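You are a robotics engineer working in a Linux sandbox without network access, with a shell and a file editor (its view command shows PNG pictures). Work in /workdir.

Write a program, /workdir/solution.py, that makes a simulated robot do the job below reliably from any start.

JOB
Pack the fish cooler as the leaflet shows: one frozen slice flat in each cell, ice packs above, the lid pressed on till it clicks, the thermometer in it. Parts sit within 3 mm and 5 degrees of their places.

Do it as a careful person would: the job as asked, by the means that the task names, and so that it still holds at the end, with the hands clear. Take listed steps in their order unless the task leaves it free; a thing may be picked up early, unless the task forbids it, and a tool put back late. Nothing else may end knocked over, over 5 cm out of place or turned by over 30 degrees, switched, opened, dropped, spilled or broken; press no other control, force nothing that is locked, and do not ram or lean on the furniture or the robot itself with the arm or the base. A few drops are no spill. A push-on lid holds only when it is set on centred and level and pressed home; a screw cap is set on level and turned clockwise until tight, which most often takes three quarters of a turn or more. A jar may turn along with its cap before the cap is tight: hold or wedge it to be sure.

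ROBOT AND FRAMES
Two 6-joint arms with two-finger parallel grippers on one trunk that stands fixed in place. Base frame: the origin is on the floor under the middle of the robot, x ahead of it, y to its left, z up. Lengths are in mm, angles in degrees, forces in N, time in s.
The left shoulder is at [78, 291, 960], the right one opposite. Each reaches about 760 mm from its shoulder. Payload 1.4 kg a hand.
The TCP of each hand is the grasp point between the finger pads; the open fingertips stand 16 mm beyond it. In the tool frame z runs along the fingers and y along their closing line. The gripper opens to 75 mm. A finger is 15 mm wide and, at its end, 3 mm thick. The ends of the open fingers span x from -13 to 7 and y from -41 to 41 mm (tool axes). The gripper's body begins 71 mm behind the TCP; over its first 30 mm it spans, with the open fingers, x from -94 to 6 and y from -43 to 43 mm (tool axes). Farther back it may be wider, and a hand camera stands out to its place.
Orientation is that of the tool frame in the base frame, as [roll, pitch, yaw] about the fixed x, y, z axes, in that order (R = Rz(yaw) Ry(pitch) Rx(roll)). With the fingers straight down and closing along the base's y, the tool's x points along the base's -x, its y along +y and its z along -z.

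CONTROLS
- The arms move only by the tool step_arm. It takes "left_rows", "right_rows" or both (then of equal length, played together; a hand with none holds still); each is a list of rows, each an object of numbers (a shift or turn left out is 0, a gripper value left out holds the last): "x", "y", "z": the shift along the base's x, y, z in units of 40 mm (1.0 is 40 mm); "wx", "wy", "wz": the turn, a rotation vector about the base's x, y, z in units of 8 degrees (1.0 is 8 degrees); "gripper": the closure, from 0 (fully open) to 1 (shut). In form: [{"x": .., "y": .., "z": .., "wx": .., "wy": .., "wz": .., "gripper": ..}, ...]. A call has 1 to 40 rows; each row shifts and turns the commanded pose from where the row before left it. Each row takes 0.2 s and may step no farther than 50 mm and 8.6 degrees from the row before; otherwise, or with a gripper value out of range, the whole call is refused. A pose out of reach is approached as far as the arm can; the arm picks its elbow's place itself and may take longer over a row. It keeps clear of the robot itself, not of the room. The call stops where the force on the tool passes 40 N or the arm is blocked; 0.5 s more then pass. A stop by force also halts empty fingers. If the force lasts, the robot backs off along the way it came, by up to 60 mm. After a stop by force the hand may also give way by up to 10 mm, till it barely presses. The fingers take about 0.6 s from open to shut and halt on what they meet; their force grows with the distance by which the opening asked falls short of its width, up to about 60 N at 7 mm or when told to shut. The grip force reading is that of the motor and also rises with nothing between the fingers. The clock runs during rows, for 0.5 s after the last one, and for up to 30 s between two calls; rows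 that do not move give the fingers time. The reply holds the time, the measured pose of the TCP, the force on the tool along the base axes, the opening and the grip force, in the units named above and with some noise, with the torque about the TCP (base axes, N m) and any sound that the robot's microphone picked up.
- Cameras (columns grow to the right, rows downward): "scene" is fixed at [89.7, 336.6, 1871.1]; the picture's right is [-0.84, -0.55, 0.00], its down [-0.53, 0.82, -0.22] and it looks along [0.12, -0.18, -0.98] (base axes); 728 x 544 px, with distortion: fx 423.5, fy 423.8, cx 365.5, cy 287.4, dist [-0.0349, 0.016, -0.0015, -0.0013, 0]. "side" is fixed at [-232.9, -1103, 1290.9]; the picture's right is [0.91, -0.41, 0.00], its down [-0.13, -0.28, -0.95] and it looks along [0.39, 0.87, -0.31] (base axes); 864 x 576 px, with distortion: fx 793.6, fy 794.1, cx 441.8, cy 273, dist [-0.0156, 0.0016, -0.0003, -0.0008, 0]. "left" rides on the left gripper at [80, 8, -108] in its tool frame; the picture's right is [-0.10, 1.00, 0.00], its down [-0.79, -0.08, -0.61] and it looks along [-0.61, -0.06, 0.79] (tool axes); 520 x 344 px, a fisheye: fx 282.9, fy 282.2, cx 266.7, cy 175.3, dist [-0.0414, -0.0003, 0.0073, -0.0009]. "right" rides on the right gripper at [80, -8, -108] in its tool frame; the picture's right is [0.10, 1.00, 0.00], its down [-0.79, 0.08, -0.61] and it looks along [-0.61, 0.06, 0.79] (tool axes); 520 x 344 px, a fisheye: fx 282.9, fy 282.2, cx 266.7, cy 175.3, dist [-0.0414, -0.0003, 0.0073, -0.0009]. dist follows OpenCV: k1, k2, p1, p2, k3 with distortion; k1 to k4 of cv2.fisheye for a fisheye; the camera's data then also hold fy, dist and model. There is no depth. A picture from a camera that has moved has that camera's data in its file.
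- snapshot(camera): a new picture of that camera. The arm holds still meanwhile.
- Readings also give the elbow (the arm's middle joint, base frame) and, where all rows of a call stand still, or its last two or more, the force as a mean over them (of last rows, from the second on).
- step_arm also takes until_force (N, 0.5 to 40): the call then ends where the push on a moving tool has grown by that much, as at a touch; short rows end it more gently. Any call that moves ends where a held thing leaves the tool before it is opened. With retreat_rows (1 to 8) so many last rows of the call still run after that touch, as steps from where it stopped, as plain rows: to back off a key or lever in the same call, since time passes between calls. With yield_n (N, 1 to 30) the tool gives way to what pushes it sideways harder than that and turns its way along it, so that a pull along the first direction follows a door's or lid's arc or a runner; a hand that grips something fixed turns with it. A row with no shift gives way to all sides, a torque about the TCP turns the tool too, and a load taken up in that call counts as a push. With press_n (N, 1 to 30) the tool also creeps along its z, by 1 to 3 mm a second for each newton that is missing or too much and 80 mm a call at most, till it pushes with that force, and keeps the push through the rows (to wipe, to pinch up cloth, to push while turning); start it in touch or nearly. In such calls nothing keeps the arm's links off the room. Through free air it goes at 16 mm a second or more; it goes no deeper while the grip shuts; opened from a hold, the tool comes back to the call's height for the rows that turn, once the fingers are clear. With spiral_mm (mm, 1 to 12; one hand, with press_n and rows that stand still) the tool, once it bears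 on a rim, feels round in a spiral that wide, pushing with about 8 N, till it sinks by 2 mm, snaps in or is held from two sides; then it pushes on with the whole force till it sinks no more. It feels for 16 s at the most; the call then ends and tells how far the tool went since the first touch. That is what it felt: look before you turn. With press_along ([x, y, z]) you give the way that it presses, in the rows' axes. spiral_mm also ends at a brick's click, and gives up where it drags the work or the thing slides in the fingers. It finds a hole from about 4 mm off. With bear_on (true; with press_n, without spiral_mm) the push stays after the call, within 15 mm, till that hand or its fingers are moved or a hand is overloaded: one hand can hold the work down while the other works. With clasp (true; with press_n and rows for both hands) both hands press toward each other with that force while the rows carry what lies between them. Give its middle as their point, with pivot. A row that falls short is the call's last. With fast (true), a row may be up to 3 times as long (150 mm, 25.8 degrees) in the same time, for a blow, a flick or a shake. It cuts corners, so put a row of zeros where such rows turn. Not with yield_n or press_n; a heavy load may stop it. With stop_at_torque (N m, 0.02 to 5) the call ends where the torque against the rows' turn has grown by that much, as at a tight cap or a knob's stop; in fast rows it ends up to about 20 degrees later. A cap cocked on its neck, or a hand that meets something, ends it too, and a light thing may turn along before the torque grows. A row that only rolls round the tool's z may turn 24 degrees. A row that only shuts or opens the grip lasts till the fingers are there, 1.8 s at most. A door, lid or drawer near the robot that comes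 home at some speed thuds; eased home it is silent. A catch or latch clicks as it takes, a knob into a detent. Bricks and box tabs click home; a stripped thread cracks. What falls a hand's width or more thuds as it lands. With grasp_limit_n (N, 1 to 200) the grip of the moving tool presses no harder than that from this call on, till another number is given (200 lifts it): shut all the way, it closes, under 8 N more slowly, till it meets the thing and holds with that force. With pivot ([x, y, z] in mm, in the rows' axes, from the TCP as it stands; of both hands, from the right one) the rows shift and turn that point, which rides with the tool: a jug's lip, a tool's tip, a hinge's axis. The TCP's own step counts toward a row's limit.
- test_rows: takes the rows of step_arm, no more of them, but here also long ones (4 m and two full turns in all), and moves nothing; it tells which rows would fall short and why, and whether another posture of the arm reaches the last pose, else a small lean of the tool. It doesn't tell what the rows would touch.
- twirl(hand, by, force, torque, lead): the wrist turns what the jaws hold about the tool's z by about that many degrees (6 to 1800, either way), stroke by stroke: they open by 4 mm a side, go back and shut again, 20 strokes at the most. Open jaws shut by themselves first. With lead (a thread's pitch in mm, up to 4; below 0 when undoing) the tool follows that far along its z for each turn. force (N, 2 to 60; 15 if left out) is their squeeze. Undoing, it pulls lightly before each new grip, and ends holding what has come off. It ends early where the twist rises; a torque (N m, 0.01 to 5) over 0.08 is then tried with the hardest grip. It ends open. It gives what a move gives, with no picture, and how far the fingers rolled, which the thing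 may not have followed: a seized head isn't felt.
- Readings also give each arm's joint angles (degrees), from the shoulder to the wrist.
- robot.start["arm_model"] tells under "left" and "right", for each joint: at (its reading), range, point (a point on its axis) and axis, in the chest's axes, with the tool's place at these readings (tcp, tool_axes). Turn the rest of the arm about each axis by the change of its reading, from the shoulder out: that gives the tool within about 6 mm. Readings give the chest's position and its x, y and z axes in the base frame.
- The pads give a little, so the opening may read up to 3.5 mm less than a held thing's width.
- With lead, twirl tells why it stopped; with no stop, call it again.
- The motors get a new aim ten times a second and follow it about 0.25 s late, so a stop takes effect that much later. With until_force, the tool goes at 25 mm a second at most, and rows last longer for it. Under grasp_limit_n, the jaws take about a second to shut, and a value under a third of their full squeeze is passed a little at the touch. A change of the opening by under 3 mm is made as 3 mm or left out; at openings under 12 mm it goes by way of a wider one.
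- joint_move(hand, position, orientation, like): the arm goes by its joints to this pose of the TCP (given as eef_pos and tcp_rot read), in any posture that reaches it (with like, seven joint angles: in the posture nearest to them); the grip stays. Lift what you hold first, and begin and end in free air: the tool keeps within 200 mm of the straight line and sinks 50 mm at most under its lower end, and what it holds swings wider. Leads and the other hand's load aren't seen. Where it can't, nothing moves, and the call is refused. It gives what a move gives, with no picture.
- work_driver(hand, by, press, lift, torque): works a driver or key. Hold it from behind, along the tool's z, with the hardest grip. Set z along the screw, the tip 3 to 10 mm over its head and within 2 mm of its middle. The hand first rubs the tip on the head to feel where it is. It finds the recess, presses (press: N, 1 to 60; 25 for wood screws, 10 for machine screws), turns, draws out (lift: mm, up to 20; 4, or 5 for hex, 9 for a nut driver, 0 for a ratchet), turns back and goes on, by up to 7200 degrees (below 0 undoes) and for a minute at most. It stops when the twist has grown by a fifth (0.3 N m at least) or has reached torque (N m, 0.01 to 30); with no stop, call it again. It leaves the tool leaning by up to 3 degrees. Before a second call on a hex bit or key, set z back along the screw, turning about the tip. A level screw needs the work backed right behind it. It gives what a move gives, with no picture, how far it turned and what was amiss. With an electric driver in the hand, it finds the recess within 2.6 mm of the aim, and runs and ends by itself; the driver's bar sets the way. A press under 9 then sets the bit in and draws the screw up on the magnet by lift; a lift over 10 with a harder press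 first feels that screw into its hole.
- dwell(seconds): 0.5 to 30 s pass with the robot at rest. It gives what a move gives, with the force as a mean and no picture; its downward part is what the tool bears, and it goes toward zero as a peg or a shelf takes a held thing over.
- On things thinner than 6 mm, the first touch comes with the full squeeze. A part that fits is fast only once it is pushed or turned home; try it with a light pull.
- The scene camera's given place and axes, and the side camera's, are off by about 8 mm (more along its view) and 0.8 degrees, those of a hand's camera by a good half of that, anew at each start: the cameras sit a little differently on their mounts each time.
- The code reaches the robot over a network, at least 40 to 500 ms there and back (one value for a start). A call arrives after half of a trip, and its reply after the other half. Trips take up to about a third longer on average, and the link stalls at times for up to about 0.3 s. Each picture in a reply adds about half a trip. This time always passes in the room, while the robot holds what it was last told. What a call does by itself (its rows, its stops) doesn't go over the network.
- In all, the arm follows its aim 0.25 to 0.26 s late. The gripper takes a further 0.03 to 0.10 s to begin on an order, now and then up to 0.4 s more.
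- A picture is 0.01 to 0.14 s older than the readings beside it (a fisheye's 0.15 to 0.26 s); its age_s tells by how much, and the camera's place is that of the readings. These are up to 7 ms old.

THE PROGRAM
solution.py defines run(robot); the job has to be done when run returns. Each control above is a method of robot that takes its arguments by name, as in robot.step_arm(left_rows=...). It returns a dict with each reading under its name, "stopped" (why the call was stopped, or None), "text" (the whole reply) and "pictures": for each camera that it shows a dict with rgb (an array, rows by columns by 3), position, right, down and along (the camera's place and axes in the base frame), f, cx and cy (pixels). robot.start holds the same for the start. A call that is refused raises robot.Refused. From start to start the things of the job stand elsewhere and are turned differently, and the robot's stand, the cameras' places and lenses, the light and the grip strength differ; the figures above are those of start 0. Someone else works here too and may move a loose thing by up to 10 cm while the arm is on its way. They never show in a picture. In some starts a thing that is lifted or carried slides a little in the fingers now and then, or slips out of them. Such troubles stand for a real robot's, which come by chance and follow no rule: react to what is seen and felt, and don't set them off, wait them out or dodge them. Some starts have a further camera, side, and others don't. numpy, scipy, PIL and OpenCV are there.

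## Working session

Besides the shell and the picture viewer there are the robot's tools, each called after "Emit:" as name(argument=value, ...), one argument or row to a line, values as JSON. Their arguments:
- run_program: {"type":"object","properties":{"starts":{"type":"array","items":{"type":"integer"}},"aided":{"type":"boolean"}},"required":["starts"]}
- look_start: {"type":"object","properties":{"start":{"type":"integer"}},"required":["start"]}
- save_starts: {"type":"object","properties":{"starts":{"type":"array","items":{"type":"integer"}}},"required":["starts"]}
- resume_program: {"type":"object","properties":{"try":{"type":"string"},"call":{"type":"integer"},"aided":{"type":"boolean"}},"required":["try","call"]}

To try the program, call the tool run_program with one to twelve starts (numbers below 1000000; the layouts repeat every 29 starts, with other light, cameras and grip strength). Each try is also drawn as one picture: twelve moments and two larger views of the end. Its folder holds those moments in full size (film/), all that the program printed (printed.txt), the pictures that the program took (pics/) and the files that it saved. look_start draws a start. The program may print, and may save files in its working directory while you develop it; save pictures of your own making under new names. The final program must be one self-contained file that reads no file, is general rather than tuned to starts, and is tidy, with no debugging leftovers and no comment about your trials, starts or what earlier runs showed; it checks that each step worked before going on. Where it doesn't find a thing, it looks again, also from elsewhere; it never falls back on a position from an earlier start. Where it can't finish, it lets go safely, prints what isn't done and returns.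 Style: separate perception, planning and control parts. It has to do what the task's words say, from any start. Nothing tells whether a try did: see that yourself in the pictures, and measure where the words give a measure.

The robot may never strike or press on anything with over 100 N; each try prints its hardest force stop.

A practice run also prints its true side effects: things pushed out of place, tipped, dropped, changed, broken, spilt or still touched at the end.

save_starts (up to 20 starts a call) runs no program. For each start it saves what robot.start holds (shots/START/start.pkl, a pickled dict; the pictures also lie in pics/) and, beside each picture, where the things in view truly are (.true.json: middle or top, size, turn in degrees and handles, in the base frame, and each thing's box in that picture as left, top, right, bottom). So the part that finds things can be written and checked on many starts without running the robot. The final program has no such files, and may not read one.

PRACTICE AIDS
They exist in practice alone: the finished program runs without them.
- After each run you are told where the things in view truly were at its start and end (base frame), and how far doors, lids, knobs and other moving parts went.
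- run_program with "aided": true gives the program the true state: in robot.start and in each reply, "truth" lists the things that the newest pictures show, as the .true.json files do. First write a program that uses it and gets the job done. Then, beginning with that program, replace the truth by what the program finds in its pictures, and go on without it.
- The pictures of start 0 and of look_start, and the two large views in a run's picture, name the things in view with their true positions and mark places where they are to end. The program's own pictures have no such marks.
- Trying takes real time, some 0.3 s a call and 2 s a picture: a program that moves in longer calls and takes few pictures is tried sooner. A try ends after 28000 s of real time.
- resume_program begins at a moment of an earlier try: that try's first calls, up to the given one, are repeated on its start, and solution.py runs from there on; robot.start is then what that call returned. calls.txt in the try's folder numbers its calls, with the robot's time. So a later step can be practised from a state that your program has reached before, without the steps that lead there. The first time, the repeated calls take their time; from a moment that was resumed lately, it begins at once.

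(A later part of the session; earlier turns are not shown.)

```bash
cd /workdir; ls runs | grep ^049; for d in runs/049_start320 runs/049_start306; do echo == $d; ls $d | head -20; cut -c1-170 $d/log.txt | head -70; done
```

```text
049_start301
049_start306
049_start308
049_start311
049_start314
049_start316
049_start318
049_start320
049_start324
049_start326
== runs/049_start320
calls.txt
film
film.png
log.txt
main_copy.py
mot.pkl
o
pics
printed.txt
raw
solution.py
state_104.pkl
state_107.pkl
state_171.pkl
state_237.pkl
state_242.pkl
state_277.pkl
state_314.pkl
state_331.pkl
state_342.pkl
[3/5s] PIC 0 scene overhead_views
[6/13s] PIC 1 scene overhead_views
[6/13s] PARTS bas[411 295 172] lid[467 589  90] lon[338 589  90] cro[258 635  90] cro[298 635  90] ice[476  79 177] ice[471 -13 177] ice[ 464 -105  177] sli[250 -91   0] 
[8/25s] PIC 2 right calibrate
[8/25s]    cal True 9/351 s2.7
[10/35s] PIC 3 right calibrate
[10/35s]    cal True 485/514 s1.8
[12/41s] PIC 4 right calibrate
[12/41s]    cal True 436/440 s2.2
[14/47s] PIC 5 right calibrate
[14/47s]    cal True 383/384 s1.7
[16/52s] PIC 6 right calibrate
[16/52s]    cal True 403/403 s2.0
[18/56s] PIC 7 right calibrate
[18/56s]    cal True 464/468 s4.2
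[20/59s] PIC 8 right calibrate
[20/59s]    cal True 472/472 s2.4
[22/62s] PIC 9 right calibrate
[22/62s]    cal True 242/242 s2.6
[22/62s] CAL right [ 0.5 -0.1 -0.3  0.1  1.9  0.2  0.3  0.9  2.   0.8  6.9 13.3  0.  -0.1  0.1  4.7  3.7 -0.8 -0.8 -6.8]
[25/72s] PIC 10 left calibrate
[25/72s]    cal True 399/793 s3.5
[27/79s] PIC 11 left calibrate
[27/79s]    cal True 691/695 s1.6
[29/85s] PIC 12 left calibrate
[29/85s]    cal True 453/453 s2.3
[31/91s] PIC 13 left calibrate
[31/91s]    cal True 375/406 s0.9
[33/95s] PIC 14 left calibrate
[33/95s]    cal True 581/581 s2.4
[35/99s] PIC 15 left calibrate
[35/99s]    cal True 606/606 s1.9
[37/104s] PIC 16 left calibrate
[37/104s]    cal True 88/88 s1.4
[39/109s] PIC 17 left calibrate
[39/109s]    cal False 50/88 s0.9
[41/113s] PIC 18 left calibrate
[41/113s]    cal True 174/174 s2.3
[43/118s] PIC 19 left calibrate
[43/118s]    cal True 811/811 s2.0
[43/118s] CAL left [  0.1  -0.3   0.1  -1.5   0.2   5.    0.7   1.1   3.2  -4.3  -2.4   4.7   0.2   0.2   0.4   5.8   5.2  -0.8  -0.3 -12. ]
[45/123s] PIC 20 left prepare
[45/123s]    refit thermometer m32/32/32 s0.3 (277.2 495.7 746.9 y-52.0 l0.0) d[  -0.4   -1.2   -0.1    0.    -0.  -112. ]
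[45/123s] STATE 45 
[45/123s] MOVE None
[45/123s] STATE 45 long divider
[45/123s] MOVE long divider left tilt 0 cost 1.1 (338.5 589.3 744.0 y89.8 l0.0) -> (0.0 0.0 12.0 y180.0 l0.0) seat 0
[46/125s]    grip 22 -> 21.7 0.0
[48/128s] PIC 21 left take_hold
[48/128s]    ends -2.5
[48/128s]    refit long divider m118/118/118 s0.4 (337.7 586.7 743.3 y89.9 l0.1) d[-2.6  0.8 -0.7 -0.  -0.   0.2]
[49/129s]    settle 0 [-0.9  0.3 -2.  -0.4  0.2 -0. ] lag 1.5 
[50/129s] PIC 22 left take_hold
[50/129s]    refit long divider m91/91/118 s0.1 (337.0 586.9 743.6 y90.0 l0.1) d[ 0.2  0.6  0.3 -0.   0.   0.1]
[52/132s]    settle 2 [-0.1 -0.5  0.1  0.2 -0.2  0.1] lag 0.5 
[57/137s]    lower 5 [ 0.1 -0.7  1.6  0.1 -0.2 -0. ] lag 0.7 [-1.6, -0.9, 0.5]
[57/137s]    settle 0 [ 0.1 -0.7  1.6  0.1 -0.2 -0. ] lag 0.7 
[59/139s]    grip 0 -> 2.3 56.1
[62/148s] PIC 23 left place
[62/148s]    refit base m179/179/182 s0.4 (411.1 293.0 739.7 y171.5 l0.0) d[-0.4  1.  -0.3 -0.  -0.  -0.2]
[64/152s]    settle 1 [ 0.5  0.1  0.2 -0.  -0.1  0.3] lag 0.5 
[72/160s]    lower 8 [ -6.6   1.1 -11.    0.4   1.5  -0. ] lag 13.4 [-2.9, 0.4, 7.4]
[73/161s]       p (353.4 219.5 824.0 y171.6 l178.4) lag 21.0 [-2.0, -0.4, 13.5]
[74/162s]       p (353.6 219.6 823.6 y171.6 l178.5) lag 28.6 [-3.5, 0.7, 18.8]
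[74/162s]    PRESS 25 clicks 0 (353.0 219.6 824.4 y171.6 l178.5) -> (353.6 219.6 823.6 y171.6 l178.5)
[76/165s]    ease (352.3 219.7 824.8 y171.6 l178.7) lag 5.9
[77/166s]    LEVEL -0.6
[79/169s]    lower 1 [-0.4 -0.3  0.3 -0.1  0.4 -0.1] lag 1.6 [-0.4, -0.2, 0.3]
[79/169s]    settle 0 [-0.4 -0.3  0.3 -0.1  0.4 -0.1] lag 1.6 
[80/169s] PIC 24 left place
== runs/049_start306
calls.txt
film
film.png
log.txt
main_copy.py
mot.pkl
o
pics
printed.txt
raw
solution.py
state_104.pkl
state_109.pkl
state_177.pkl
state_246.pkl
state_251.pkl
state_286.pkl
state_318.pkl
state_352.pkl
state_383.pkl
[3/5s] PIC 0 scene overhead_views
[6/14s] PIC 1 scene overhead_views
[6/14s] PARTS bas[430 312   7] lid[466 583  88] lon[337 587  88] cro[257 635  88] cro[298 634  88] ice[480  67   2] ice[ 487 -118    2] ice[483 -25   2] sli[349  62  -6] 
[8/26s] PIC 2 right calibrate
[8/26s]    cal True 6/400 s1.1
[10/37s] PIC 3 right calibrate
[10/37s]    cal True 362/362 s1.6
[12/44s] PIC 4 right calibrate
[12/44s]    cal True 499/499 s3.0
[14/50s] PIC 5 right calibrate
[14/50s]    cal True 352/377 s2.1
[16/56s] PIC 6 right calibrate
[16/56s]    cal True 373/373 s2.3
[18/60s] PIC 7 right calibrate
[18/60s]    cal True 557/560 s2.4
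[20/63s] PIC 8 right calibrate
[20/63s]    cal True 567/567 s2.1
[22/66s] PIC 9 right calibrate
[22/66s]    cal True 288/292 s0.9
[22/66s] CAL right [ -0.3  -0.6  -0.7   3.3   0.7  -2.5   0.8   0.5   1.3  -2.    1.1  -0.5   0.7   0.   -0.3 -27.4 -16.   -1.8   1.1  -7.7]
[25/76s] PIC 10 left calibrate
[25/76s]    cal True 485/485 s2.5
[27/85s] PIC 11 left calibrate
[27/85s]    cal True 595/600 s1.8
[29/90s] PIC 12 left calibrate
[29/90s]    cal True 419/422 s1.7
[31/97s] PIC 13 left calibrate
[31/97s]    cal True 304/308 s2.3
[33/100s] PIC 14 left calibrate
[33/100s]    cal True 552/575 s1.9
[35/105s] PIC 15 left calibrate
[35/105s]    cal True 536/536 s2.4
[37/111s] PIC 16 left calibrate
[37/111s]    cal True 88/88 s1.0
[39/116s] PIC 17 left calibrate
[39/116s]    cal True 77/81 s2.1
[41/120s] PIC 18 left calibrate
[41/120s]    cal True 249/249 s1.8
[43/126s] PIC 19 left calibrate
[43/126s]    cal True 635/644 s2.1
[43/126s] CAL left [ -0.2  -0.4   0.5  -0.1  -0.5  -2.    0.9   1.1   2.7   1.1  -1.6   3.7   0.1   0.    0.4 -26.5 -16.3  -1.4   0.5 -14.9]
[45/130s] PIC 20 left prepare
[45/130s]    refit thermometer m32/32/32 s1.1 (274.8 494.4 746.9 y-54.0 l0.0) d[  -3.9   -2.    -0.1    0.    -0.  -124. ]
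[45/130s] STATE 45 
[45/130s] MOVE None
[45/130s] STATE 45 long divider
[45/130s] MOVE long divider left tilt 0 cost 0.9 (336.5 586.9 744.0 y88.2 l0.0) -> (0.0 0.0 12.0 y0.0 l0.0) seat 0
[46/132s]    grip 22 -> 22.1 0.0
[48/135s] PIC 21 left take_hold
[48/135s]    ends -3.0
[48/135s]    refit long divider m118/118/118 s0.6 (338.1 583.7 743.3 y88.2 l0.1) d[-3.1 -1.6 -0.7 -0.1 -0.1 -0.1]
[49/136s]    settle 0 [-1.3 -0.4 -1.3 -0.2  0.1 -0.4] lag 1.0 
[50/136s] PIC 22 left take_hold
[50/136s]    refit long divider m88/88/118 s0.3 (336.9 584.0 742.6 y88.3 l0.3) d[ 0.2  1.2 -0.6 -0.1 -0.1  0.2]
[51/138s]    settle 1 [-0.4 -0.6 -2.  -0.  -0.   0.2] lag 2.1 
[55/142s]    lower 4 [ 0.2 -0.2  0.4 -0.1  0.1 -0. ] lag 2.0 [0.7, -0.7, 0.8]
[55/142s]    settle 0 [ 0.2 -0.2  0.4 -0.1  0.1 -0. ] lag 2.0 
[57/145s]    grip 0 -> 2.2 54.3
[60/151s] PIC 23 left place
[60/151s]    refit base m181/181/182 s1.1 (428.4 309.9 739.3 y6.7 l0.3) d[-0.1  0.4 -0.7 -0.   0.3 -0.1]
[61/153s]    settle 0 [ 1.1 -0.2 -1.1 -0.  -0.4 -0. ] lag -1.4 
[70/163s]    lower 9 [-1.7  0.1 -9.3  0.1  0.5 -0. ] lag 15.5 [0.6, 0.9, 7.2]
[71/164s]       p (385.5 223.2 822.0 y-173.2 l179.7) lag 23.0 [0.1, 0.4, 12.9]
[72/166s]       p (385.5 223.3 821.7 y-173.2 l179.7) lag 30.7 [1.6, 0.5, 15.4]
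[72/166s]    PRESS 25 clicks 0 (385.3 223.0 822.5 y-173.2 l179.7) -> (385.5 223.3 821.7 y-173.2 l179.7)
[74/169s]    ease (385.0 223.2 823.1 y-173.2 l179.7) lag 6.2
[75/170s]    LEVEL -2.1
[77/174s]    lower 1 [-0.2  0.2  0.8 -0.   0.1  0.1] lag 2.0 [0.4, 0.7, 0.3]
[77/174s]    settle 0 [-0.2  0.2  0.8 -0.   0.1  0.1] lag 2.0 
[78/174s] PIC 24 left place
```

```bash
cd /workdir; cat runs/049_start320/solution.py | head -70; for s in 320 306 314 311; do d=runs/049_start$s; echo == $d; n=$(grep -n "FORCE\|forced\|REPICK" $d/log.txt | head -1 | cut -d: -f1); echo "line $n"; grep -n "MOVE\|Setback\|SETBACK\|FORC" $d/log.txt | cut -c1-190 | sed -n 5,22p; done
```

```text
import sys; sys.path.insert(0,'/workdir/dev')
import hook
from main import *
def job(P):
    examine=Packer.examine; done=set()
    def forced(self,step,index):
        examine(self,step,index)
        sitting=self.sitting[step.kind.name]; key=(step.kind.name,len(sitting))
        if key in (('slice',2),('slice',5),('ice pack',2)) and key not in done and index in sitting:
            done.add(key); hook.log('FORCED REPICK',key,index)
            self.parts.append(Part(step.kind,self.base.pose@step.seats[index]@sitting.pop(index).offset))
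    Packer.examine=forced
    print('LEFT',[s.kind.name for s in P.pack()])
def run(robot):
    hook.ST['max_sb']=14
    hook.go(robot,job)
== runs/049_start320
line 250
182:[242/360s] MOVE slice left tilt 10 cost 0.3 (265.6 17.2 744.0 y85.6 l0.0) -> (-76.7 -37.6 12.0 y-90.0 l0.0) seat 0
216:[282/413s] MOVE slice left tilt 10 cost 1.1 (339.1 -3.7 744.0 y1.4 l0.0) -> (-76.7 37.6 12.0 y-90.0 l0.0) seat 1
250:[319/460s] FORCED REPICK ('slice', 2) 1
251:[319/460s] MOVE slice left tilt 10 cost 0.3 (480.1 249.1 752.5 y-98.3 l0.5) -> (-76.7 37.6 12.0 y90.0 l0.0) seat 1
255:[330/478s] SETBACK the left hand does not get to its place
257:[331/481s] MOVE slice left tilt 10 cost 0.3 (480.2 249.5 752.4 y-98.1 l0.5) -> (-76.7 37.6 12.0 y90.0 l0.0) seat 1
261:[341/497s] SETBACK the left hand does not get to its place
263:[342/501s] MOVE slice left tilt 15 cost 0.4 (480.6 249.5 752.7 y-98.3 l0.5) -> (-76.7 37.6 12.0 y90.0 l0.0) seat 1
267:[352/517s] SETBACK the left hand does not get to its place
269:[353/521s] MOVE slice left tilt 15 cost 0.4 (480.2 248.9 752.4 y-97.9 l0.5) -> (-76.7 37.6 12.0 y90.0 l0.0) seat 1
273:[363/538s] SETBACK the left hand does not get to its place
275:[364/541s] MOVE slice left tilt 4 cost 1.0 (480.7 249.4 752.9 y-98.2 l0.5) -> (0.0 -37.6 12.0 y90.0 l0.0) seat 2
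279:[374/557s] SETBACK the left hand does not get to its place
281:[375/560s] MOVE slice left tilt 20 cost 1.0 (480.5 249.4 752.2 y-98.0 l0.5) -> (-76.7 37.6 12.0 y90.0 l0.0) seat 1
285:[385/572s] SETBACK the left hand does not get to its place
287:[386/575s] MOVE slice left tilt 4 cost 1.0 (480.5 248.1 752.1 y-97.9 l0.5) -> (-76.7 37.6 12.0 y90.0 l0.0) seat 1
291:[396/591s] SETBACK the left hand does not get to its place
293:[397/594s] MOVE slice left tilt 20 cost 1.0 (481.2 249.0 752.7 y-98.4 l0.5) -> (-76.7 37.6 12.0 y90.0 l0.0) seat 1
== runs/049_start306
line 304
189:[251/390s] MOVE slice left tilt 10 cost 1.1 (349.3 62.2 744.0 y-6.8 l0.0) -> (-76.7 -37.6 12.0 y-90.0 l0.0) seat 0
270:[386/591s] MOVE slice left tilt 10 cost 1.2 (352.8 -29.9 744.0 y7.1 l0.0) -> (-76.7 37.6 12.0 y90.0 l0.0) seat 1
304:[427/649s] FORCED REPICK ('slice', 2) 1
305:[427/649s] MOVE slice left tilt 10 cost 0.3 (345.7 339.6 751.5 y97.2 l0.1) -> (-76.7 37.6 12.0 y90.0 l0.0) seat 1
313:[440/664s] SETBACK the left hand was stopped (stopped in row 2 (left hand): the force on the tool passed its limit at 42 N (the readings are from after the stop); the commanded pose is n
315:[440/664s] MOVE slice left tilt 10 cost 0.3 (343.0 338.7 750.7 y96.9 l0.2) -> (-76.7 37.6 12.0 y90.0 l0.0) seat 1
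323:[445/675s] SETBACK the left hand was stopped (stopped in row 3 (left hand): the force on the tool passed its limit at 42 N (the readings are from after the stop); the commanded pose is n
325:[445/675s] MOVE slice left tilt 15 cost 0.4 (345.0 338.7 751.9 y96.8 l0.2) -> (-76.7 37.6 12.0 y90.0 l0.0) seat 1
338:[455/694s] SETBACK the left hand does not get to its place
341:[456/697s] MOVE slice left tilt 15 cost 0.4 (345.6 339.1 752.7 y97.3 l0.2) -> (-76.7 37.6 12.0 y90.0 l0.0) seat 1
348:[458/705s] SETBACK the slice does not lie as expected
350:[458/705s] MOVE slice left tilt 4 cost 1.0 (364.0 376.3 752.8 y94.3 l0.1) -> (0.0 -37.6 12.0 y90.0 l0.0) seat 2
379:[480/734s] SETBACK the fingers do not come down beside the slice
381:[481/738s] SETBACK the left hand was stopped (far off its course)
383:[481/738s] MOVE slice left tilt 20 cost 1.0 (363.8 380.2 753.1 y95.0 l0.2) -> (-76.7 37.6 12.0 y90.0 l0.0) seat 1
495:[550/845s] MOVE slice left tilt 0 cost 2.4 (270.0 -32.5 744.0 y-4.0 l0.0) -> (0.0 37.6 12.0 y-90.0 l0.0) seat 3
597:[613/928s] MOVE slice left tilt 28 cost 3.0 (350.5 -142.8 744.0 y1.0 l0.0) -> (-76.7 37.6 12.0 y90.0 l0.0) seat 1
647:[645/976s] SETBACK the slice does not go down into its place
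== runs/049_start314
line 307
192:[264/398s] MOVE slice left tilt 10 cost 1.1 (362.1 16.9 744.0 y8.5 l0.0) -> (0.0 -37.6 12.0 y-90.0 l0.0) seat 2
273:[395/584s] MOVE slice left tilt 10 cost 1.2 (445.0 17.4 744.0 y-8.5 l0.0) -> (0.0 37.6 12.0 y90.0 l0.0) seat 3
307:[445/647s] FORCED REPICK ('slice', 2) 3
308:[445/647s] MOVE slice left tilt 10 cost 0.3 (455.5 167.5 752.0 y-95.7 l0.3) -> (0.0 37.6 12.0 y90.0 l0.0) seat 3
317:[461/663s] SETBACK the fingers do not come down beside the slice
319:[462/666s] MOVE slice left tilt 15 cost 0.4 (455.4 166.1 752.5 y-96.1 l0.3) -> (0.0 37.6 12.0 y90.0 l0.0) seat 3
349:[503/710s] MOVE slice left tilt 15 cost 1.4 (362.7 -75.1 744.0 y-5.5 l0.0) -> (76.7 -37.6 12.0 y-90.0 l0.0) seat 4
417:[614/864s] MOVE slice left tilt 28 cost 2.5 (367.5 -152.9 744.0 y94.1 l0.0) -> (-76.7 37.6 12.0 y-90.0 l0.0) seat 1
464:[704/977s] MOVE slice right tilt 24 cost 2.6 (445.7 -74.7 744.0 y5.6 l0.0) -> (76.7 37.6 12.0 y-90.0 l0.0) seat 5
498:[752/1038s] FORCED REPICK ('slice', 5) 5
499:[752/1038s] MOVE slice left tilt 15 cost 0.4 (377.7 172.5 752.0 y-96.5 l0.2) -> (76.7 37.6 12.0 y90.0 l0.0) seat 5
504:[762/1059s] SETBACK the left hand was stopped (stopped in row 2 (left hand): the force on the tool passed its limit at 42 N (the readings are from after the stop); the commanded pose is 
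506:[762/1059s] MOVE slice left tilt 20 cost 1.0 (377.1 173.1 751.5 y-96.5 l0.2) -> (76.7 37.6 12.0 y90.0 l0.0) seat 5
537:[786/1084s] SETBACK the left hand does not get to its place
540:[787/1087s] MOVE slice left tilt 24 cost 1.5 (376.4 173.0 751.6 y-96.2 l0.0) -> (76.7 37.6 12.0 y90.0 l0.0) seat 5
774:[947/1275s] MOVE slice right tilt 10 cost 1.3 (446.8 -166.9 744.0 y-3.3 l0.0) -> (363.8 -47.1 744.0 y0.0 l0.0) seat None
821:[980/1322s] MOVE slice left tilt 24 cost 2.6 (363.8 -47.1 744.0 y0.0 l0.0) -> (-76.7 -37.6 12.0 y90.0 l0.0) seat 0
1207:[1233/1664s] MOVE ice pack left tilt 38 cost 3.8 (575.4 18.1 744.0 y0.3 l0.0) -> (-76.7 0.0 36.0 y90.0 l0.0) seat 0
== runs/049_start311
line 274
174:[246/358s] SETBACK the cross divider does not go down into its place
210:[300/419s] MOVE slice left tilt 10 cost 0.3 (405.3 -26.7 744.0 y-7.9 l0.0) -> (-76.7 37.6 12.0 y-90.0 l0.0) seat 1
240:[339/465s] MOVE slice left tilt 10 cost 0.4 (408.5 65.1 744.0 y6.2 l0.0) -> (0.0 37.6 12.0 y-90.0 l0.0) seat 3
274:[383/514s] FORCED REPICK ('slice', 2) 3
275:[383/514s] MOVE slice left tilt 10 cost 0.3 (503.9 295.6 752.8 y176.0 l0.0) -> (0.0 37.6 12.0 y90.0 l0.0) seat 3
284:[398/528s] SETBACK the fingers do not come down beside the slice
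286:[399/532s] MOVE slice left tilt 15 cost 0.4 (504.7 295.6 752.6 y175.8 l0.0) -> (0.0 37.6 12.0 y90.0 l0.0) seat 3
293:[405/536s] SETBACK the slice is not under the hand
295:[406/538s] MOVE slice left tilt 20 cost 1.0 (500.3 295.9 752.1 y175.9 l0.1) -> (-76.7 -37.6 12.0 y90.0 l0.0) seat 0
301:[408/540s] SETBACK the slice is not where it was
317:[417/558s] MOVE slice left tilt 24 cost 1.5 (501.4 297.5 744.0 y175.7 l0.0) -> (-76.7 -37.6 12.0 y90.0 l0.0) seat 0
323:[420/564s] SETBACK the slice is not where it was
339:[429/582s] MOVE slice left tilt 28 cost 2.0 (501.4 297.4 744.0 y175.9 l0.0) -> (-76.7 -37.6 12.0 y90.0 l0.0) seat 0
343:[432/588s] SETBACK the slice is not where it was
359:[441/607s] MOVE slice left tilt 10 cost 2.3 (501.3 297.4 744.0 y175.8 l0.0) -> (0.0 37.6 12.0 y90.0 l0.0) seat 3
366:[453/620s] SETBACK the slice is not under the hand
368:[454/623s] MOVE slice left tilt 15 cost 2.4 (503.1 293.3 748.0 y175.7 l0.0) -> (0.0 37.6 12.0 y90.0 l0.0) seat 3
372:[464/633s] SETBACK the left hand does not get to its place
```

```bash
cd /workdir; for s in 320 306 314 311 316 324 308 318 326 301; do d=runs/049_start$s; n=$(grep -n "FORCED" $d/log.txt | head -1 | cut -d: -f1); echo "== $s"; sed -n "$n,$((n+9))p" $d/log.txt | cut -c1-150 | grep -v grip; done; grep -n "def confined" -A12 dev/src/b_perc.py; grep -n "def refit" -A22 dev/src/b_perc.py;  grep -n "def overlap" -A14 dev/src/*.py
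```

```text
== 320
[319/460s] FORCED REPICK ('slice', 2) 1
[319/460s] MOVE slice left tilt 10 cost 0.3 (480.1 249.1 752.5 y-98.3 l0.5) -> (-76.7 37.6 12.0 y90.0 l0.0) seat 1
[322/469s] PIC 50 left take_hold
[322/469s]    refit slice m48/48/48 s0.2 (480.2 249.5 752.4 y-98.1 l0.5) d[-0.4  0.1 -0.1  0.  -0.1  0.2]
[330/478s] SETBACK the left hand does not get to its place
[331/481s] STATE 331 slice
[331/481s] MOVE slice left tilt 10 cost 0.3 (480.2 249.5 752.4 y-98.1 l0.5) -> (-76.7 37.6 12.0 y90.0 l0.0) seat 1
[333/488s] PIC 51 left take_hold
== 306
[427/649s] FORCED REPICK ('slice', 2) 1
[427/649s] MOVE slice left tilt 10 cost 0.3 (345.7 339.6 751.5 y97.2 l0.1) -> (-76.7 37.6 12.0 y90.0 l0.0) seat 1
[430/653s] PIC 59 left take_hold
[430/653s]    refit slice m48/48/48 s0.5 (345.5 340.7 752.7 y97.5 l0.1) d[1.2 0.1 1.2 0.  0.  0.3]
[438/662s]    settle 7 [-2.5  1.3 -4.7  0.6  0.4  0. ] lag 51.4 
[439/662s] PIC 60 left take_hold
[439/662s]    refit slice m44/48/48 s1.9 (343.0 338.7 750.7 y96.9 l0.2) d[-1.6  2.8 -2.  -0.   0.  -0.6]
[440/664s]    !! stopped in row 2 (left hand): the force on the tool passed its limit at 42 N (the readings are from after the stop); the commanded po
[440/664s] SETBACK the left hand was stopped (stopped in row 2 (left hand): the force on the tool passed its limit at 42 N (the readings are from afte
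== 314
[445/647s] FORCED REPICK ('slice', 2) 3
[445/647s] MOVE slice left tilt 10 cost 0.3 (455.5 167.5 752.0 y-95.7 l0.3) -> (0.0 37.6 12.0 y90.0 l0.0) seat 3
[448/650s] PIC 61 left take_hold
[448/650s]    refit slice m44/48/48 s0.4 (455.2 166.1 752.6 y-96.0 l0.3) d[ 1.4 -0.1  0.5  0.   0.1 -0.3]
[450/652s]    settle 1 [-0.7  0.3 -2.   0.1  0.1 -0. ] lag 4.2 
[451/652s] PIC 62 left take_hold
[451/652s]    refit slice m46/48/48 s0.2 (455.4 166.1 752.5 y-96.1 l0.3) d[ 0.   0.1 -0.1 -0.   0.  -0.1]
[458/660s]    settle 7 [-0.8 -0.2 -2.7 -0.2  0.1 -0.1] lag 24.7 
[461/663s]    lower 3 [ -1.3  -0.5 -13.1  -0.1   0.2  -0.1] lag 40.3 [-4.2, 2.1, 18.4]
== 311
[383/514s] FORCED REPICK ('slice', 2) 3
[383/514s] MOVE slice left tilt 10 cost 0.3 (503.9 295.6 752.8 y176.0 l0.0) -> (0.0 37.6 12.0 y90.0 l0.0) seat 3
[386/517s] PIC 52 left take_hold
[386/517s]    refit slice m37/48/48 s0.2 (504.7 295.9 752.7 y175.9 l0.0) d[-0.8 -0.4 -0.2  0.  -0.  -0.1]
[387/518s]    settle 0 [-0.4 -0.3 -1.8  0.   0.5 -0. ] lag 1.3 
[388/518s] PIC 53 left take_hold
[388/518s]    refit slice m33/48/48 s0.1 (504.7 295.6 752.6 y175.8 l0.0) d[-0.   0.3 -0.1 -0.  -0.  -0.1]
[395/525s]    settle 7 [-1.  -0.2 -2.8 -0.   0.2 -0.1] lag 24.4 
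[398/528s]    lower 3 [ -1.3   0.1 -13.   -0.1   0.5   0. ] lag 39.9 [-1.0, 0.2, 16.6]
== 316
[479/652s] FORCED REPICK ('slice', 2) 3
[479/652s] MOVE slice left tilt 10 cost 0.3 (436.0 71.6 752.3 y-178.0 l0.2) -> (0.0 37.6 12.0 y90.0 l0.0) seat 3
[483/663s] PIC 65 left take_hold
[483/663s]    refit slice m39/48/48 s0.4 (437.3 70.8 752.2 y-177.8 l0.2) d[-1.3  0.8 -0.1  0.  -0.   0.2]
[489/669s]    settle 5 [-0.2  0.4  0.8  0.2  0.2 -0.1] lag 2.4 
[490/669s] PIC 66 left take_hold
[490/669s]    refit slice m20/48/48 s2.0 NONE
[490/669s] SETBACK the slice is not under the hand
[491/671s] STATE 491 slice
== 324
[396/603s] FORCED REPICK ('slice', 2) 1
[396/603s] MOVE slice left tilt 10 cost 0.3 (455.8 28.7 752.7 y178.1 l0.1) -> (0.0 37.6 12.0 y90.0 l0.0) seat 3
[400/614s] PIC 55 left take_hold
[400/614s]    refit slice m35/48/48 s0.8 (454.5 31.3 752.7 y178.5 l0.2) d[ 1.4 -2.5 -0.  -0.   0.1  0.3]
[408/625s]    !! stopped in row 2 (left hand): the arm was blocked (hand on something outside); the commanded pose is now the measured one ['stops so 
[408/625s] SETBACK the left hand was stopped (stopped in row 2 (left hand): the arm was blocked (hand on something outside); the commanded pose is now
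[408/625s] STATE 408 slice
[408/625s] MOVE slice left tilt 15 cost 0.4 (454.5 31.3 752.7 y178.5 l0.2) -> (-76.7 37.6 12.0 y90.0 l0.0) seat 1
== 308
[351/511s] FORCED REPICK ('slice', 2) 3
[351/511s] MOVE slice left tilt 10 cost 0.3 (517.8 223.7 751.9 y-179.9 l0.1) -> (0.0 37.6 12.0 y90.0 l0.0) seat 3
[354/514s] PIC 50 left take_hold
[354/514s]    refit slice m35/48/48 s0.2 (517.8 222.8 751.7 y180.0 l0.1) d[ 0.   0.9 -0.1 -0.  -0.  -0.1]
[355/516s]    settle 0 [ 1.2 -0.3 -2.2  0.1 -0.  -0.2] lag 1.6 
[356/516s] PIC 51 left take_hold
[356/516s]    refit slice m31/48/48 s0.3 NONE
[356/516s] SETBACK the slice is not under the hand
[357/518s] STATE 357 slice
== 318
[329/462s] FORCED REPICK ('slice', 2) 5
[329/462s] MOVE slice left tilt 10 cost 0.3 (333.8 213.7 752.5 y-176.0 l0.2) -> (-76.7 -37.6 12.0 y90.0 l0.0) seat 0
[332/465s] PIC 49 left take_hold
[332/465s]    refit slice m37/48/48 s0.4 (334.5 212.4 752.8 y-176.4 l0.2) d[-0.6  1.3  0.3 -0.  -0.  -0.5]
[338/471s]    !! stopped in row 2 (left hand): the force on the tool passed its limit at 45 N (the readings are from after the stop); the commanded po
[338/471s] SETBACK the left hand was stopped (stopped in row 2 (left hand): the force on the tool passed its limit at 45 N (the readings are from afte
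[338/471s] STATE 338 slice
[338/471s] MOVE slice left tilt 15 cost 0.4 (334.5 212.4 752.8 y-176.4 l0.2) -> (-76.7 -37.6 12.0 y90.0 l0.0) seat 0
== 326
[392/585s] FORCED REPICK ('slice', 2) 4
[392/585s] MOVE slice left tilt 10 cost 0.3 (477.5 219.5 752.4 y-169.2 l0.2) -> (-76.7 37.6 12.0 y90.0 l0.0) seat 1
[395/589s] PIC 57 left take_hold
[395/589s]    refit slice m48/48/48 s0.2 (477.4 219.6 752.7 y-169.1 l0.2) d[ 0.  -0.   0.4  0.   0.   0.1]
[403/599s] SETBACK the left hand does not get to its place
[404/602s] STATE 404 slice
[404/602s] MOVE slice left tilt 15 cost 0.4 (477.4 219.6 752.7 y-169.1 l0.2) -> (-76.7 37.6 12.0 y90.0 l0.0) seat 1
[406/604s] PIC 58 left take_hold
== 301
[320/447s] FORCED REPICK ('slice', 2) 2
[320/447s] MOVE slice left tilt 10 cost 0.3 (527.9 213.4 752.4 y177.3 l0.2) -> (-76.7 37.6 12.0 y90.0 l0.0) seat 1
[323/450s] PIC 48 left take_hold
[323/450s]    refit slice m48/48/48 s0.6 (528.5 215.5 752.8 y177.4 l0.2) d[-0.5 -2.1  0.4  0.  -0.   0.1]
[324/452s]    settle 0 [ 1.   0.5 -3.  -0.1  0.2 -0.1] lag 2.2 
[325/452s] PIC 49 left take_hold
[325/452s]    refit slice m48/48/48 s0.1 (528.3 215.6 752.9 y177.4 l0.1) d[ 0.2 -0.1  0.1 -0.  -0.  -0. ]
[332/459s]    settle 7 [-0.9 -0.1 -1.7  0.1  0.2  0.1] lag 18.5 
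[335/462s]    lower 3 [ -0.9   0.6 -12.8   0.1   0.3   0.1] lag 34.8 [-2.1, 1.2, 12.9]
221:    def confined(self, points):
222-        """This view, with only what shows through the opening that these points go round."""
223-        view = copy.copy(self)
224-        hull = cv2.convexHull(np.round(self.pixels(points)).astype(np.int32))
225-        view.clear = self.clear * cv2.fillConvexPoly(np.zeros_like(self.clear), hull, 1)
226-        return view
227-
228-    def sample(self, image, pixels, order=1):
229-        return map_coordinates(image, [pixels[..., 1], pixels[..., 0]], order=order, cval=0)
230-
231-    def is_clear(self, pixels):
232-        return self.sample(self.clear, pixels, 0) > 0
233-
434:def refit(view, kind, guess, spread, radius, **demands):
435-    """The pose of a part near a guess, or None where the picture does not bear it out."""
436-    pose, result = fitter(kind)(view, kind, guess, spread, radius)
437-    return pose if result.holds(**demands) and result.surprise < 7 else None
438-
439-
440-def along_needle(view, pose):
441-    """The thermometer's pose, turned so that its x runs along the needle."""
442-    angles = np.radians(np.arange(360))
443-    rays = np.c_[np.cos(angles), np.sin(angles), angles * 0][:, None] * np.linspace(4, 9.5, 12)[:, None] + (0, 0, 27.8)
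444-    light = view.sample(view.channel("white"), view.pixels(apply(pose, rays))).mean(1)
445-    return pose @ turn("z", np.argmin(sum(np.roll(light, step) for step in range(-4, 5))))
446-
447-
448-def search(view, kind, near, span, floor, least_seen=0.3):
449-    """The poses, nearest first, at which a hand's camera shows such a part on that floor around a place."""
450-    x, y = near[:2, 3]
451-    poses = []
452-    for _, pose in detect(view, kind, (x - span, x + span, y - span, y + span), 2, floor, kind.count + 2):
453-        spread = (4, 4, 2, .4, .4, 25 if kind is SLICE else .1 if kind is THERMOMETER else 3)
454-        poses.append(refit(view, kind, aligned(pose, near), spread, 7, least_seen=least_seen))
455-    return sorted((pose for pose in poses if pose is not None), key=lambda pose: apart(pose, near))
456-
dev/src/b_perc.py:463:def overlap(kind, pose, other_kind, other_pose, grow=0.0):
dev/src/b_perc.py-464-    """Whether the footprints of two parts meet."""
dev/src/b_perc.py-465-    shapes = [apply(p, k.corners(g)[:4])[:, :2].astype(np.float32)
dev/src/b_perc.py-466-              for k, p, g in ((kind, pose, grow), (other_kind, other_pose, 0))]
dev/src/b_perc.py-467-    return cv2.intersectConvexConvex(*shapes)[0] > 0
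dev/src/b_perc.py-468-
dev/src/b_perc.py-469-
dev/src/b_perc.py-470-@dataclass(eq=False)
dev/src/b_perc.py-471-class Part:
dev/src/b_perc.py-472-    kind: Kind
dev/src/b_perc.py-473-    pose: np.ndarray
dev/src/b_perc.py-474-    cramped: bool = False       # whether something unforeseen lies close beside it
dev/src/b_perc.py-475-
dev/src/b_perc.py-476-    def marks(self):
dev/src/b_perc.py-477-        """Points on what the part is known by; for a divider, that includes where its ends may turn out to be."""
```

```bash
cd /workdir; cat dev/hook.py | head -150; grep -n "^SLICE\|^ICE\|^LONG\|^CROSS\|^BASE\|^WALL_PLAY\|^TRAY\|^TABLE" -A2 dev/src/*.py | cut -c1-200
```

```text
"""Development wrapper: logs calls, fits and overlays; the program itself is main.py."""
import sys, pickle, time, traceback, os, functools, shutil
import main
from main import *
np.set_printoptions(precision=1,suppress=True,linewidth=220)
LOG=None; ST=dict(n=-1,calls=0,view=None,truth=None,img=None,t=0,tag='',depth=0); MOT=[]
class Abort(BaseException): pass
def log(*a): print(f"[{ST['calls']}/{ST['t']:.0f}s]",*a,file=LOG,flush=True)
def p4(T): return '(%.1f %.1f %.1f y%.1f l%.1f)'%(*T[:3,3],yaw_of(T),lean_of(T))
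def truths(kind):
    out=[]
    for t in ST['truth'] or []:
        if kind.name in t['name']:
            out.append(level(t['centre'][0],t['centre'][1],t['centre'][2]-kind.size[2]/2,t['yaw']+(90 if kind in(SLICE,ICE) else 0)))
    return out
def flush():
    if ST['img'] is not None:
        cv2.putText(ST['img'],f"{ST['n']} {ST['tag']}",(5,22),0,.7,(0,255,0),2); cv2.imwrite(f"o/{ST['n']:03d}.jpg",ST['img'])
def wrap(owner,name,after=None,before=None):
    f=getattr(owner,name)
    @functools.wraps(f)
    def g(*a,**k):
        if before: before(*a,**k)
        r=f(*a,**k)
        if after: after(r,*a,**k)
        return r
    setattr(owner,name,g)
def install():
    global LOG
    LOG=open('log.txt','w'); os.makedirs('o',exist_ok=True); os.makedirs('raw',exist_ok=True); shutil.copy(main.__file__,'main_copy.py')
    def snapshot(self,camera):
        flush(); r=self.robot.snapshot(camera=camera); ST['calls']+=1; ST['n']+=1; ST['truth']=r.get('truth'); p=r['pictures'][camera]
        ST['img']=cv2.resize(p['rgb'][...,::-1].copy(),None,fx=1.5,fy=1.5,interpolation=cv2.INTER_CUBIC); ST['rgb']=p['rgb']
        ST['tag']=[f.name for f in traceback.extract_stack() if f.filename.endswith(('main.py','solution.py')) and f.name not in('look','g','look_at','sight_cooler')][-1]
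        arm=ST['packer'].arms.get(camera)
        pickle.dump(dict(pic=p,truth=ST['truth'],model=arm and arm.model,load=arm and arm.load and (arm.load.kind.name,arm.load.pose),base=ST['packer'].base and ST['packer'].base.pose,reply={k:v for k,v in self.reply.items() if k not in('pictures','truth','arm_model')}),open(f"raw/{ST['n']:03d}.pkl",'wb'))
        log('PIC',ST['n'],camera,ST['tag']); return p
    Link.snapshot=snapshot
    def stepped(r,self,hand,rows,**k):
        ST['calls']+=1; q=self.reply; ST['t']=q['time_s']; arm=ST['packer'].arms[hand]
        MOT.append(dict(hand=hand,cmd=arm.command.copy(),read=arm.reading(),true=arm.pose(),F=q[hand+'_force'],M=q[hand+'_ft_torque'],n=len(rows),call=ST['calls'],w=q[hand+'_grip_width'],who=[f.name for f in traceback.extract_stack() if f.name not in('g','nudge','_play','stepped')][-1]))
        extra=[l for l in q['text'].split('\n') if not l.startswith(('left','right','time_s','chest'))]
        extra=[l for l in extra if any(w in l.lower() for w in('sound','click','thud','stop','heard','short','reach'))]
        if r or extra: log('   !!',r,extra)
    wrap(Link,'step',stepped)
    def a_nudge(r,self,*a,**k):
        if 'press' in [f.name for f in traceback.extract_stack()]: log('      p',p4(self.pose()),'lag %.1f'%self.lag(),self.link.reply[self.hand+'_force'])
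    wrap(Arm,'nudge',a_nudge)
    f0=main.fit
    def fit(view,shapes,poses_for,*a,**k):
        r=f0(view,shapes,poses_for,*a,**k); ST['fit']=r
        if ST['img'] is not None and view.rgb.shape[:2]==ST['rgb'].shape[:2] and view.fisheye and np.array_equal(view.rgb[::40,::40],ST['rgb'][::40,::40]) and r.matched.sum()>.5*r.in_view.sum():
            for sh,T in zip(shapes,poses_for(r.values)):
                for ol in sh:
                    u=view.project(apply(T,ol.seen_from(inverse(T)[:3,3])[0]))
                    for x,c in zip(u,view.is_clear(u)):
                        if c: cv2.circle(ST['img'],tuple(np.round(((x+.5)*1.5-.5)*16).astype(int)),12,(0,255,0),-1,cv2.LINE_AA,4)
        return r
    main.fit=fit
    def fs():
        r=ST['fit']; return f"m{r.matched[0]:.0f}/{r.in_view[0]:.0f}/{r.total[0]:.0f} s{r.surprise:.1f}"
    def a_refit(r,view,kind,guess,*a,**k):
        log('   refit',kind.name,fs(),'NONE' if r is None else p4(r)+' d'+str(untwist(inverse(guess)@r)))
    wrap(main,'refit',a_refit)
    wrap(main,'held_pose',lambda r,view,kind,tool,guess: log('   load',fs(),'NONE' if r is None else untwist(inverse(guess)@r)))
    def a_seat(r,view,kind,base,seat,guess):
        tb,tp=truths(BASE),truths(kind); o=''
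        if tb and tp:
            S=aligned(tb[0],base.pose)@seat; t=min(tp,key=lambda t:apart(t,S)); o='truth '+str(untwist(inverse(S)@aligned(t,S))[[0,1,2,5]])
        log('  SEAT',kind.name,seat[:2,3],None if r is None else untwist(r),o)
    wrap(main,'seat_offset',a_seat)
    wrap(Calibration,'add',lambda r,self,*a: log('   cal',r,f"{ST['fit'].matched.sum():.0f}/{ST['fit'].in_view.sum():.0f} s{ST['fit'].surprise:.1f}"))
    wrap(Packer,'calibrate',lambda r,self,h: log('CAL',h,self.models[h].values*np.r_[[1]*6,[10]*3,[1]*9,10,10]))
    wrap(Packer,'find_parts',lambda r,self: log('PARTS',' '.join(p.kind.name[:3]+str(np.r_[p.pose[:2,3],yaw_of(p.pose)].round().astype(int)) for p in [self.base]+self.parts)))
    mv=lambda m,*a,**k: log('MOVE',None if m is None else f'{m.part.kind.name} {m.hand} tilt {m.grasp.tilt} cost {m.cost:.1f} {p4(m.part.pose)} -> {p4(m.goal)} seat {m.seat}')
    wrap(main,'next_move',mv); wrap(main,'cooler_move',mv)
    def b_calls(*a,**k): ST['c0']=ST['calls']
    wrap(Arm,'drag',lambda r,self,c: log('   drag',ST['calls']-ST['c0'],'want',gap(ST['p0'],c@ST['p0'])[[0,1,5]],'got',gap(ST['p0'],self.pose())[[0,1,2,5]]),lambda self,c: ST.update(c0=ST['calls'],p0=self.pose()))
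    for nm in ('settle','lower'):
        wrap(Arm,nm,lambda r,self,t,*a,nm=nm,**k: log('  ',nm,ST['calls']-ST['c0'],self.error(t),'lag %.1f'%self.lag(),self.link.reply[self.hand+'_force'] if nm!='settle' else ''),b_calls)
    wrap(Arm,'grip',lambda r,self,o,f=None: log('   grip %.0f'%o,'->',self.opening(),self.link.reply[self.hand+'_finger_force']))
    wrap(Arm,'press',lambda r,self,d: log('   PRESS',d,'clicks',self.link.clicks,p4(ST['p0']),'->',p4(self.pose())),lambda self,d: ST.update(p0=self.pose()))
    def a_ends(r,*a):
        if r is None or abs(r)>.5: log("   ends",r)
    wrap(main,'ends_offset',a_ends)
    wrap(Packer,'level_out',lambda r,self,arm,g: log('   LEVEL %.1f'%r))
    wrap(Arm,'ease',lambda r,self: log('   ease',p4(self.pose()),'lag %.1f'%self.lag()) if self.load else None)
    wrap(Packer,'slide',before=lambda self,st,i: log('SLIDE',st.kind.name,i))
    def init(self,*a):
        Exception.__init__(self,*a); log('SETBACK',*a); ST['sb']=ST.get('sb',0)+1
        if ST['sb']>ST.get('max_sb',8): raise Abort()
    Setback.__init__=init
    def save(self,*a,**k):
        link=self.link; robot,reply=link.robot,link.reply; link.robot=None
        pickle.dump(self,open(f"state_{ST['calls']}.pkl",'wb')); link.robot=robot; log('STATE',ST['calls'],a[0].kind.name if a else '')
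    for nm in ('advance','slide_cooler'):
        if hasattr(Packer,nm): wrap(Packer,nm,before=save)
def load(state):
    P=pickle.load(open(state,'rb')); byname={k.name:k for k in KINDS+(CLOSED,)}
    for p in P.parts+[P.base]: p.kind=byname[p.kind.name]
    if not hasattr(P,'attempts'): P.attempts=Counter()
    return P
def go(robot,job,state=None):
    install(); t0=time.process_time()
    if state:
        P=load(state); P.link.robot=robot; ST['calls']=int(state.split('_')[-1][:-4])
    else: P=Packer(robot)
    ST['packer']=P
    try: job(P)
    except Abort: print('ABORTED after too many setbacks')
    except Exception: log(traceback.format_exc()); print(traceback.format_exc()[-400:])
    flush(); pickle.dump(MOT,open('mot.pkl','wb')); log('END cpu %.0f'%(time.process_time()-t0))
dev/src/a_head.py:22:TABLE = 740.0
dev/src/a_head.py:23:TRAY = 744.0
dev/src/a_head.py-24-WORK_AREA = (150, 740, -460, 760)
dev/src/a_head.py-25-PLATFORM_EDGE = (172.0, 875.0)      # x and z of the edge of the trunk that hides what lies near it
--
dev/src/b_perc.py:137:WALL_PLAY = 1.0                 # how far the cooler's walls let a divider or an ice pack lie off lengthwise
dev/src/b_perc.py:138:BASE = Kind("base", (252, 174, 62), [seam("liner", 239.8, 161, 60.9, 1.5)], rests_on=TABLE)
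dev/src/b_perc.py:139:LONG = Kind("long divider", (226, 3, 24), [box("yellow", 225.4, 2.9, 0, 23.5)])
dev/src/b_perc.py:140:CROSS = Kind("cross divider", (148, 3, 42), [box("yellow", 147.7, 3.1, 0, 41.5)], count=2)
dev/src/b_perc.py:141:SLICE = Kind("slice", (62, 50, 18), [oval("pink", 59.9, 48.4, 17.5, 48, slack=.7), dark_flesh(),
dev/src/b_perc.py-142-                                     oval("white", 4.9, 4.9, 18.2, 16, vital=False)], count=6)
dev/src/b_perc.py:143:ICE = Kind("ice pack", (148, 56, 20), [box("cyan", 146.2, 55.5, .9, 19.9, rounding=3.9)], count=3)
dev/src/b_perc.py-144-LID = Kind("lid", (252, 174, 36), lid_outlines(LID_TOP))
dev/src/b_perc.py-145-CLOSED = Kind("closed cooler", (252, 174, 94), lid_outlines(58 + LID_TOP), rests_on=TABLE)
```

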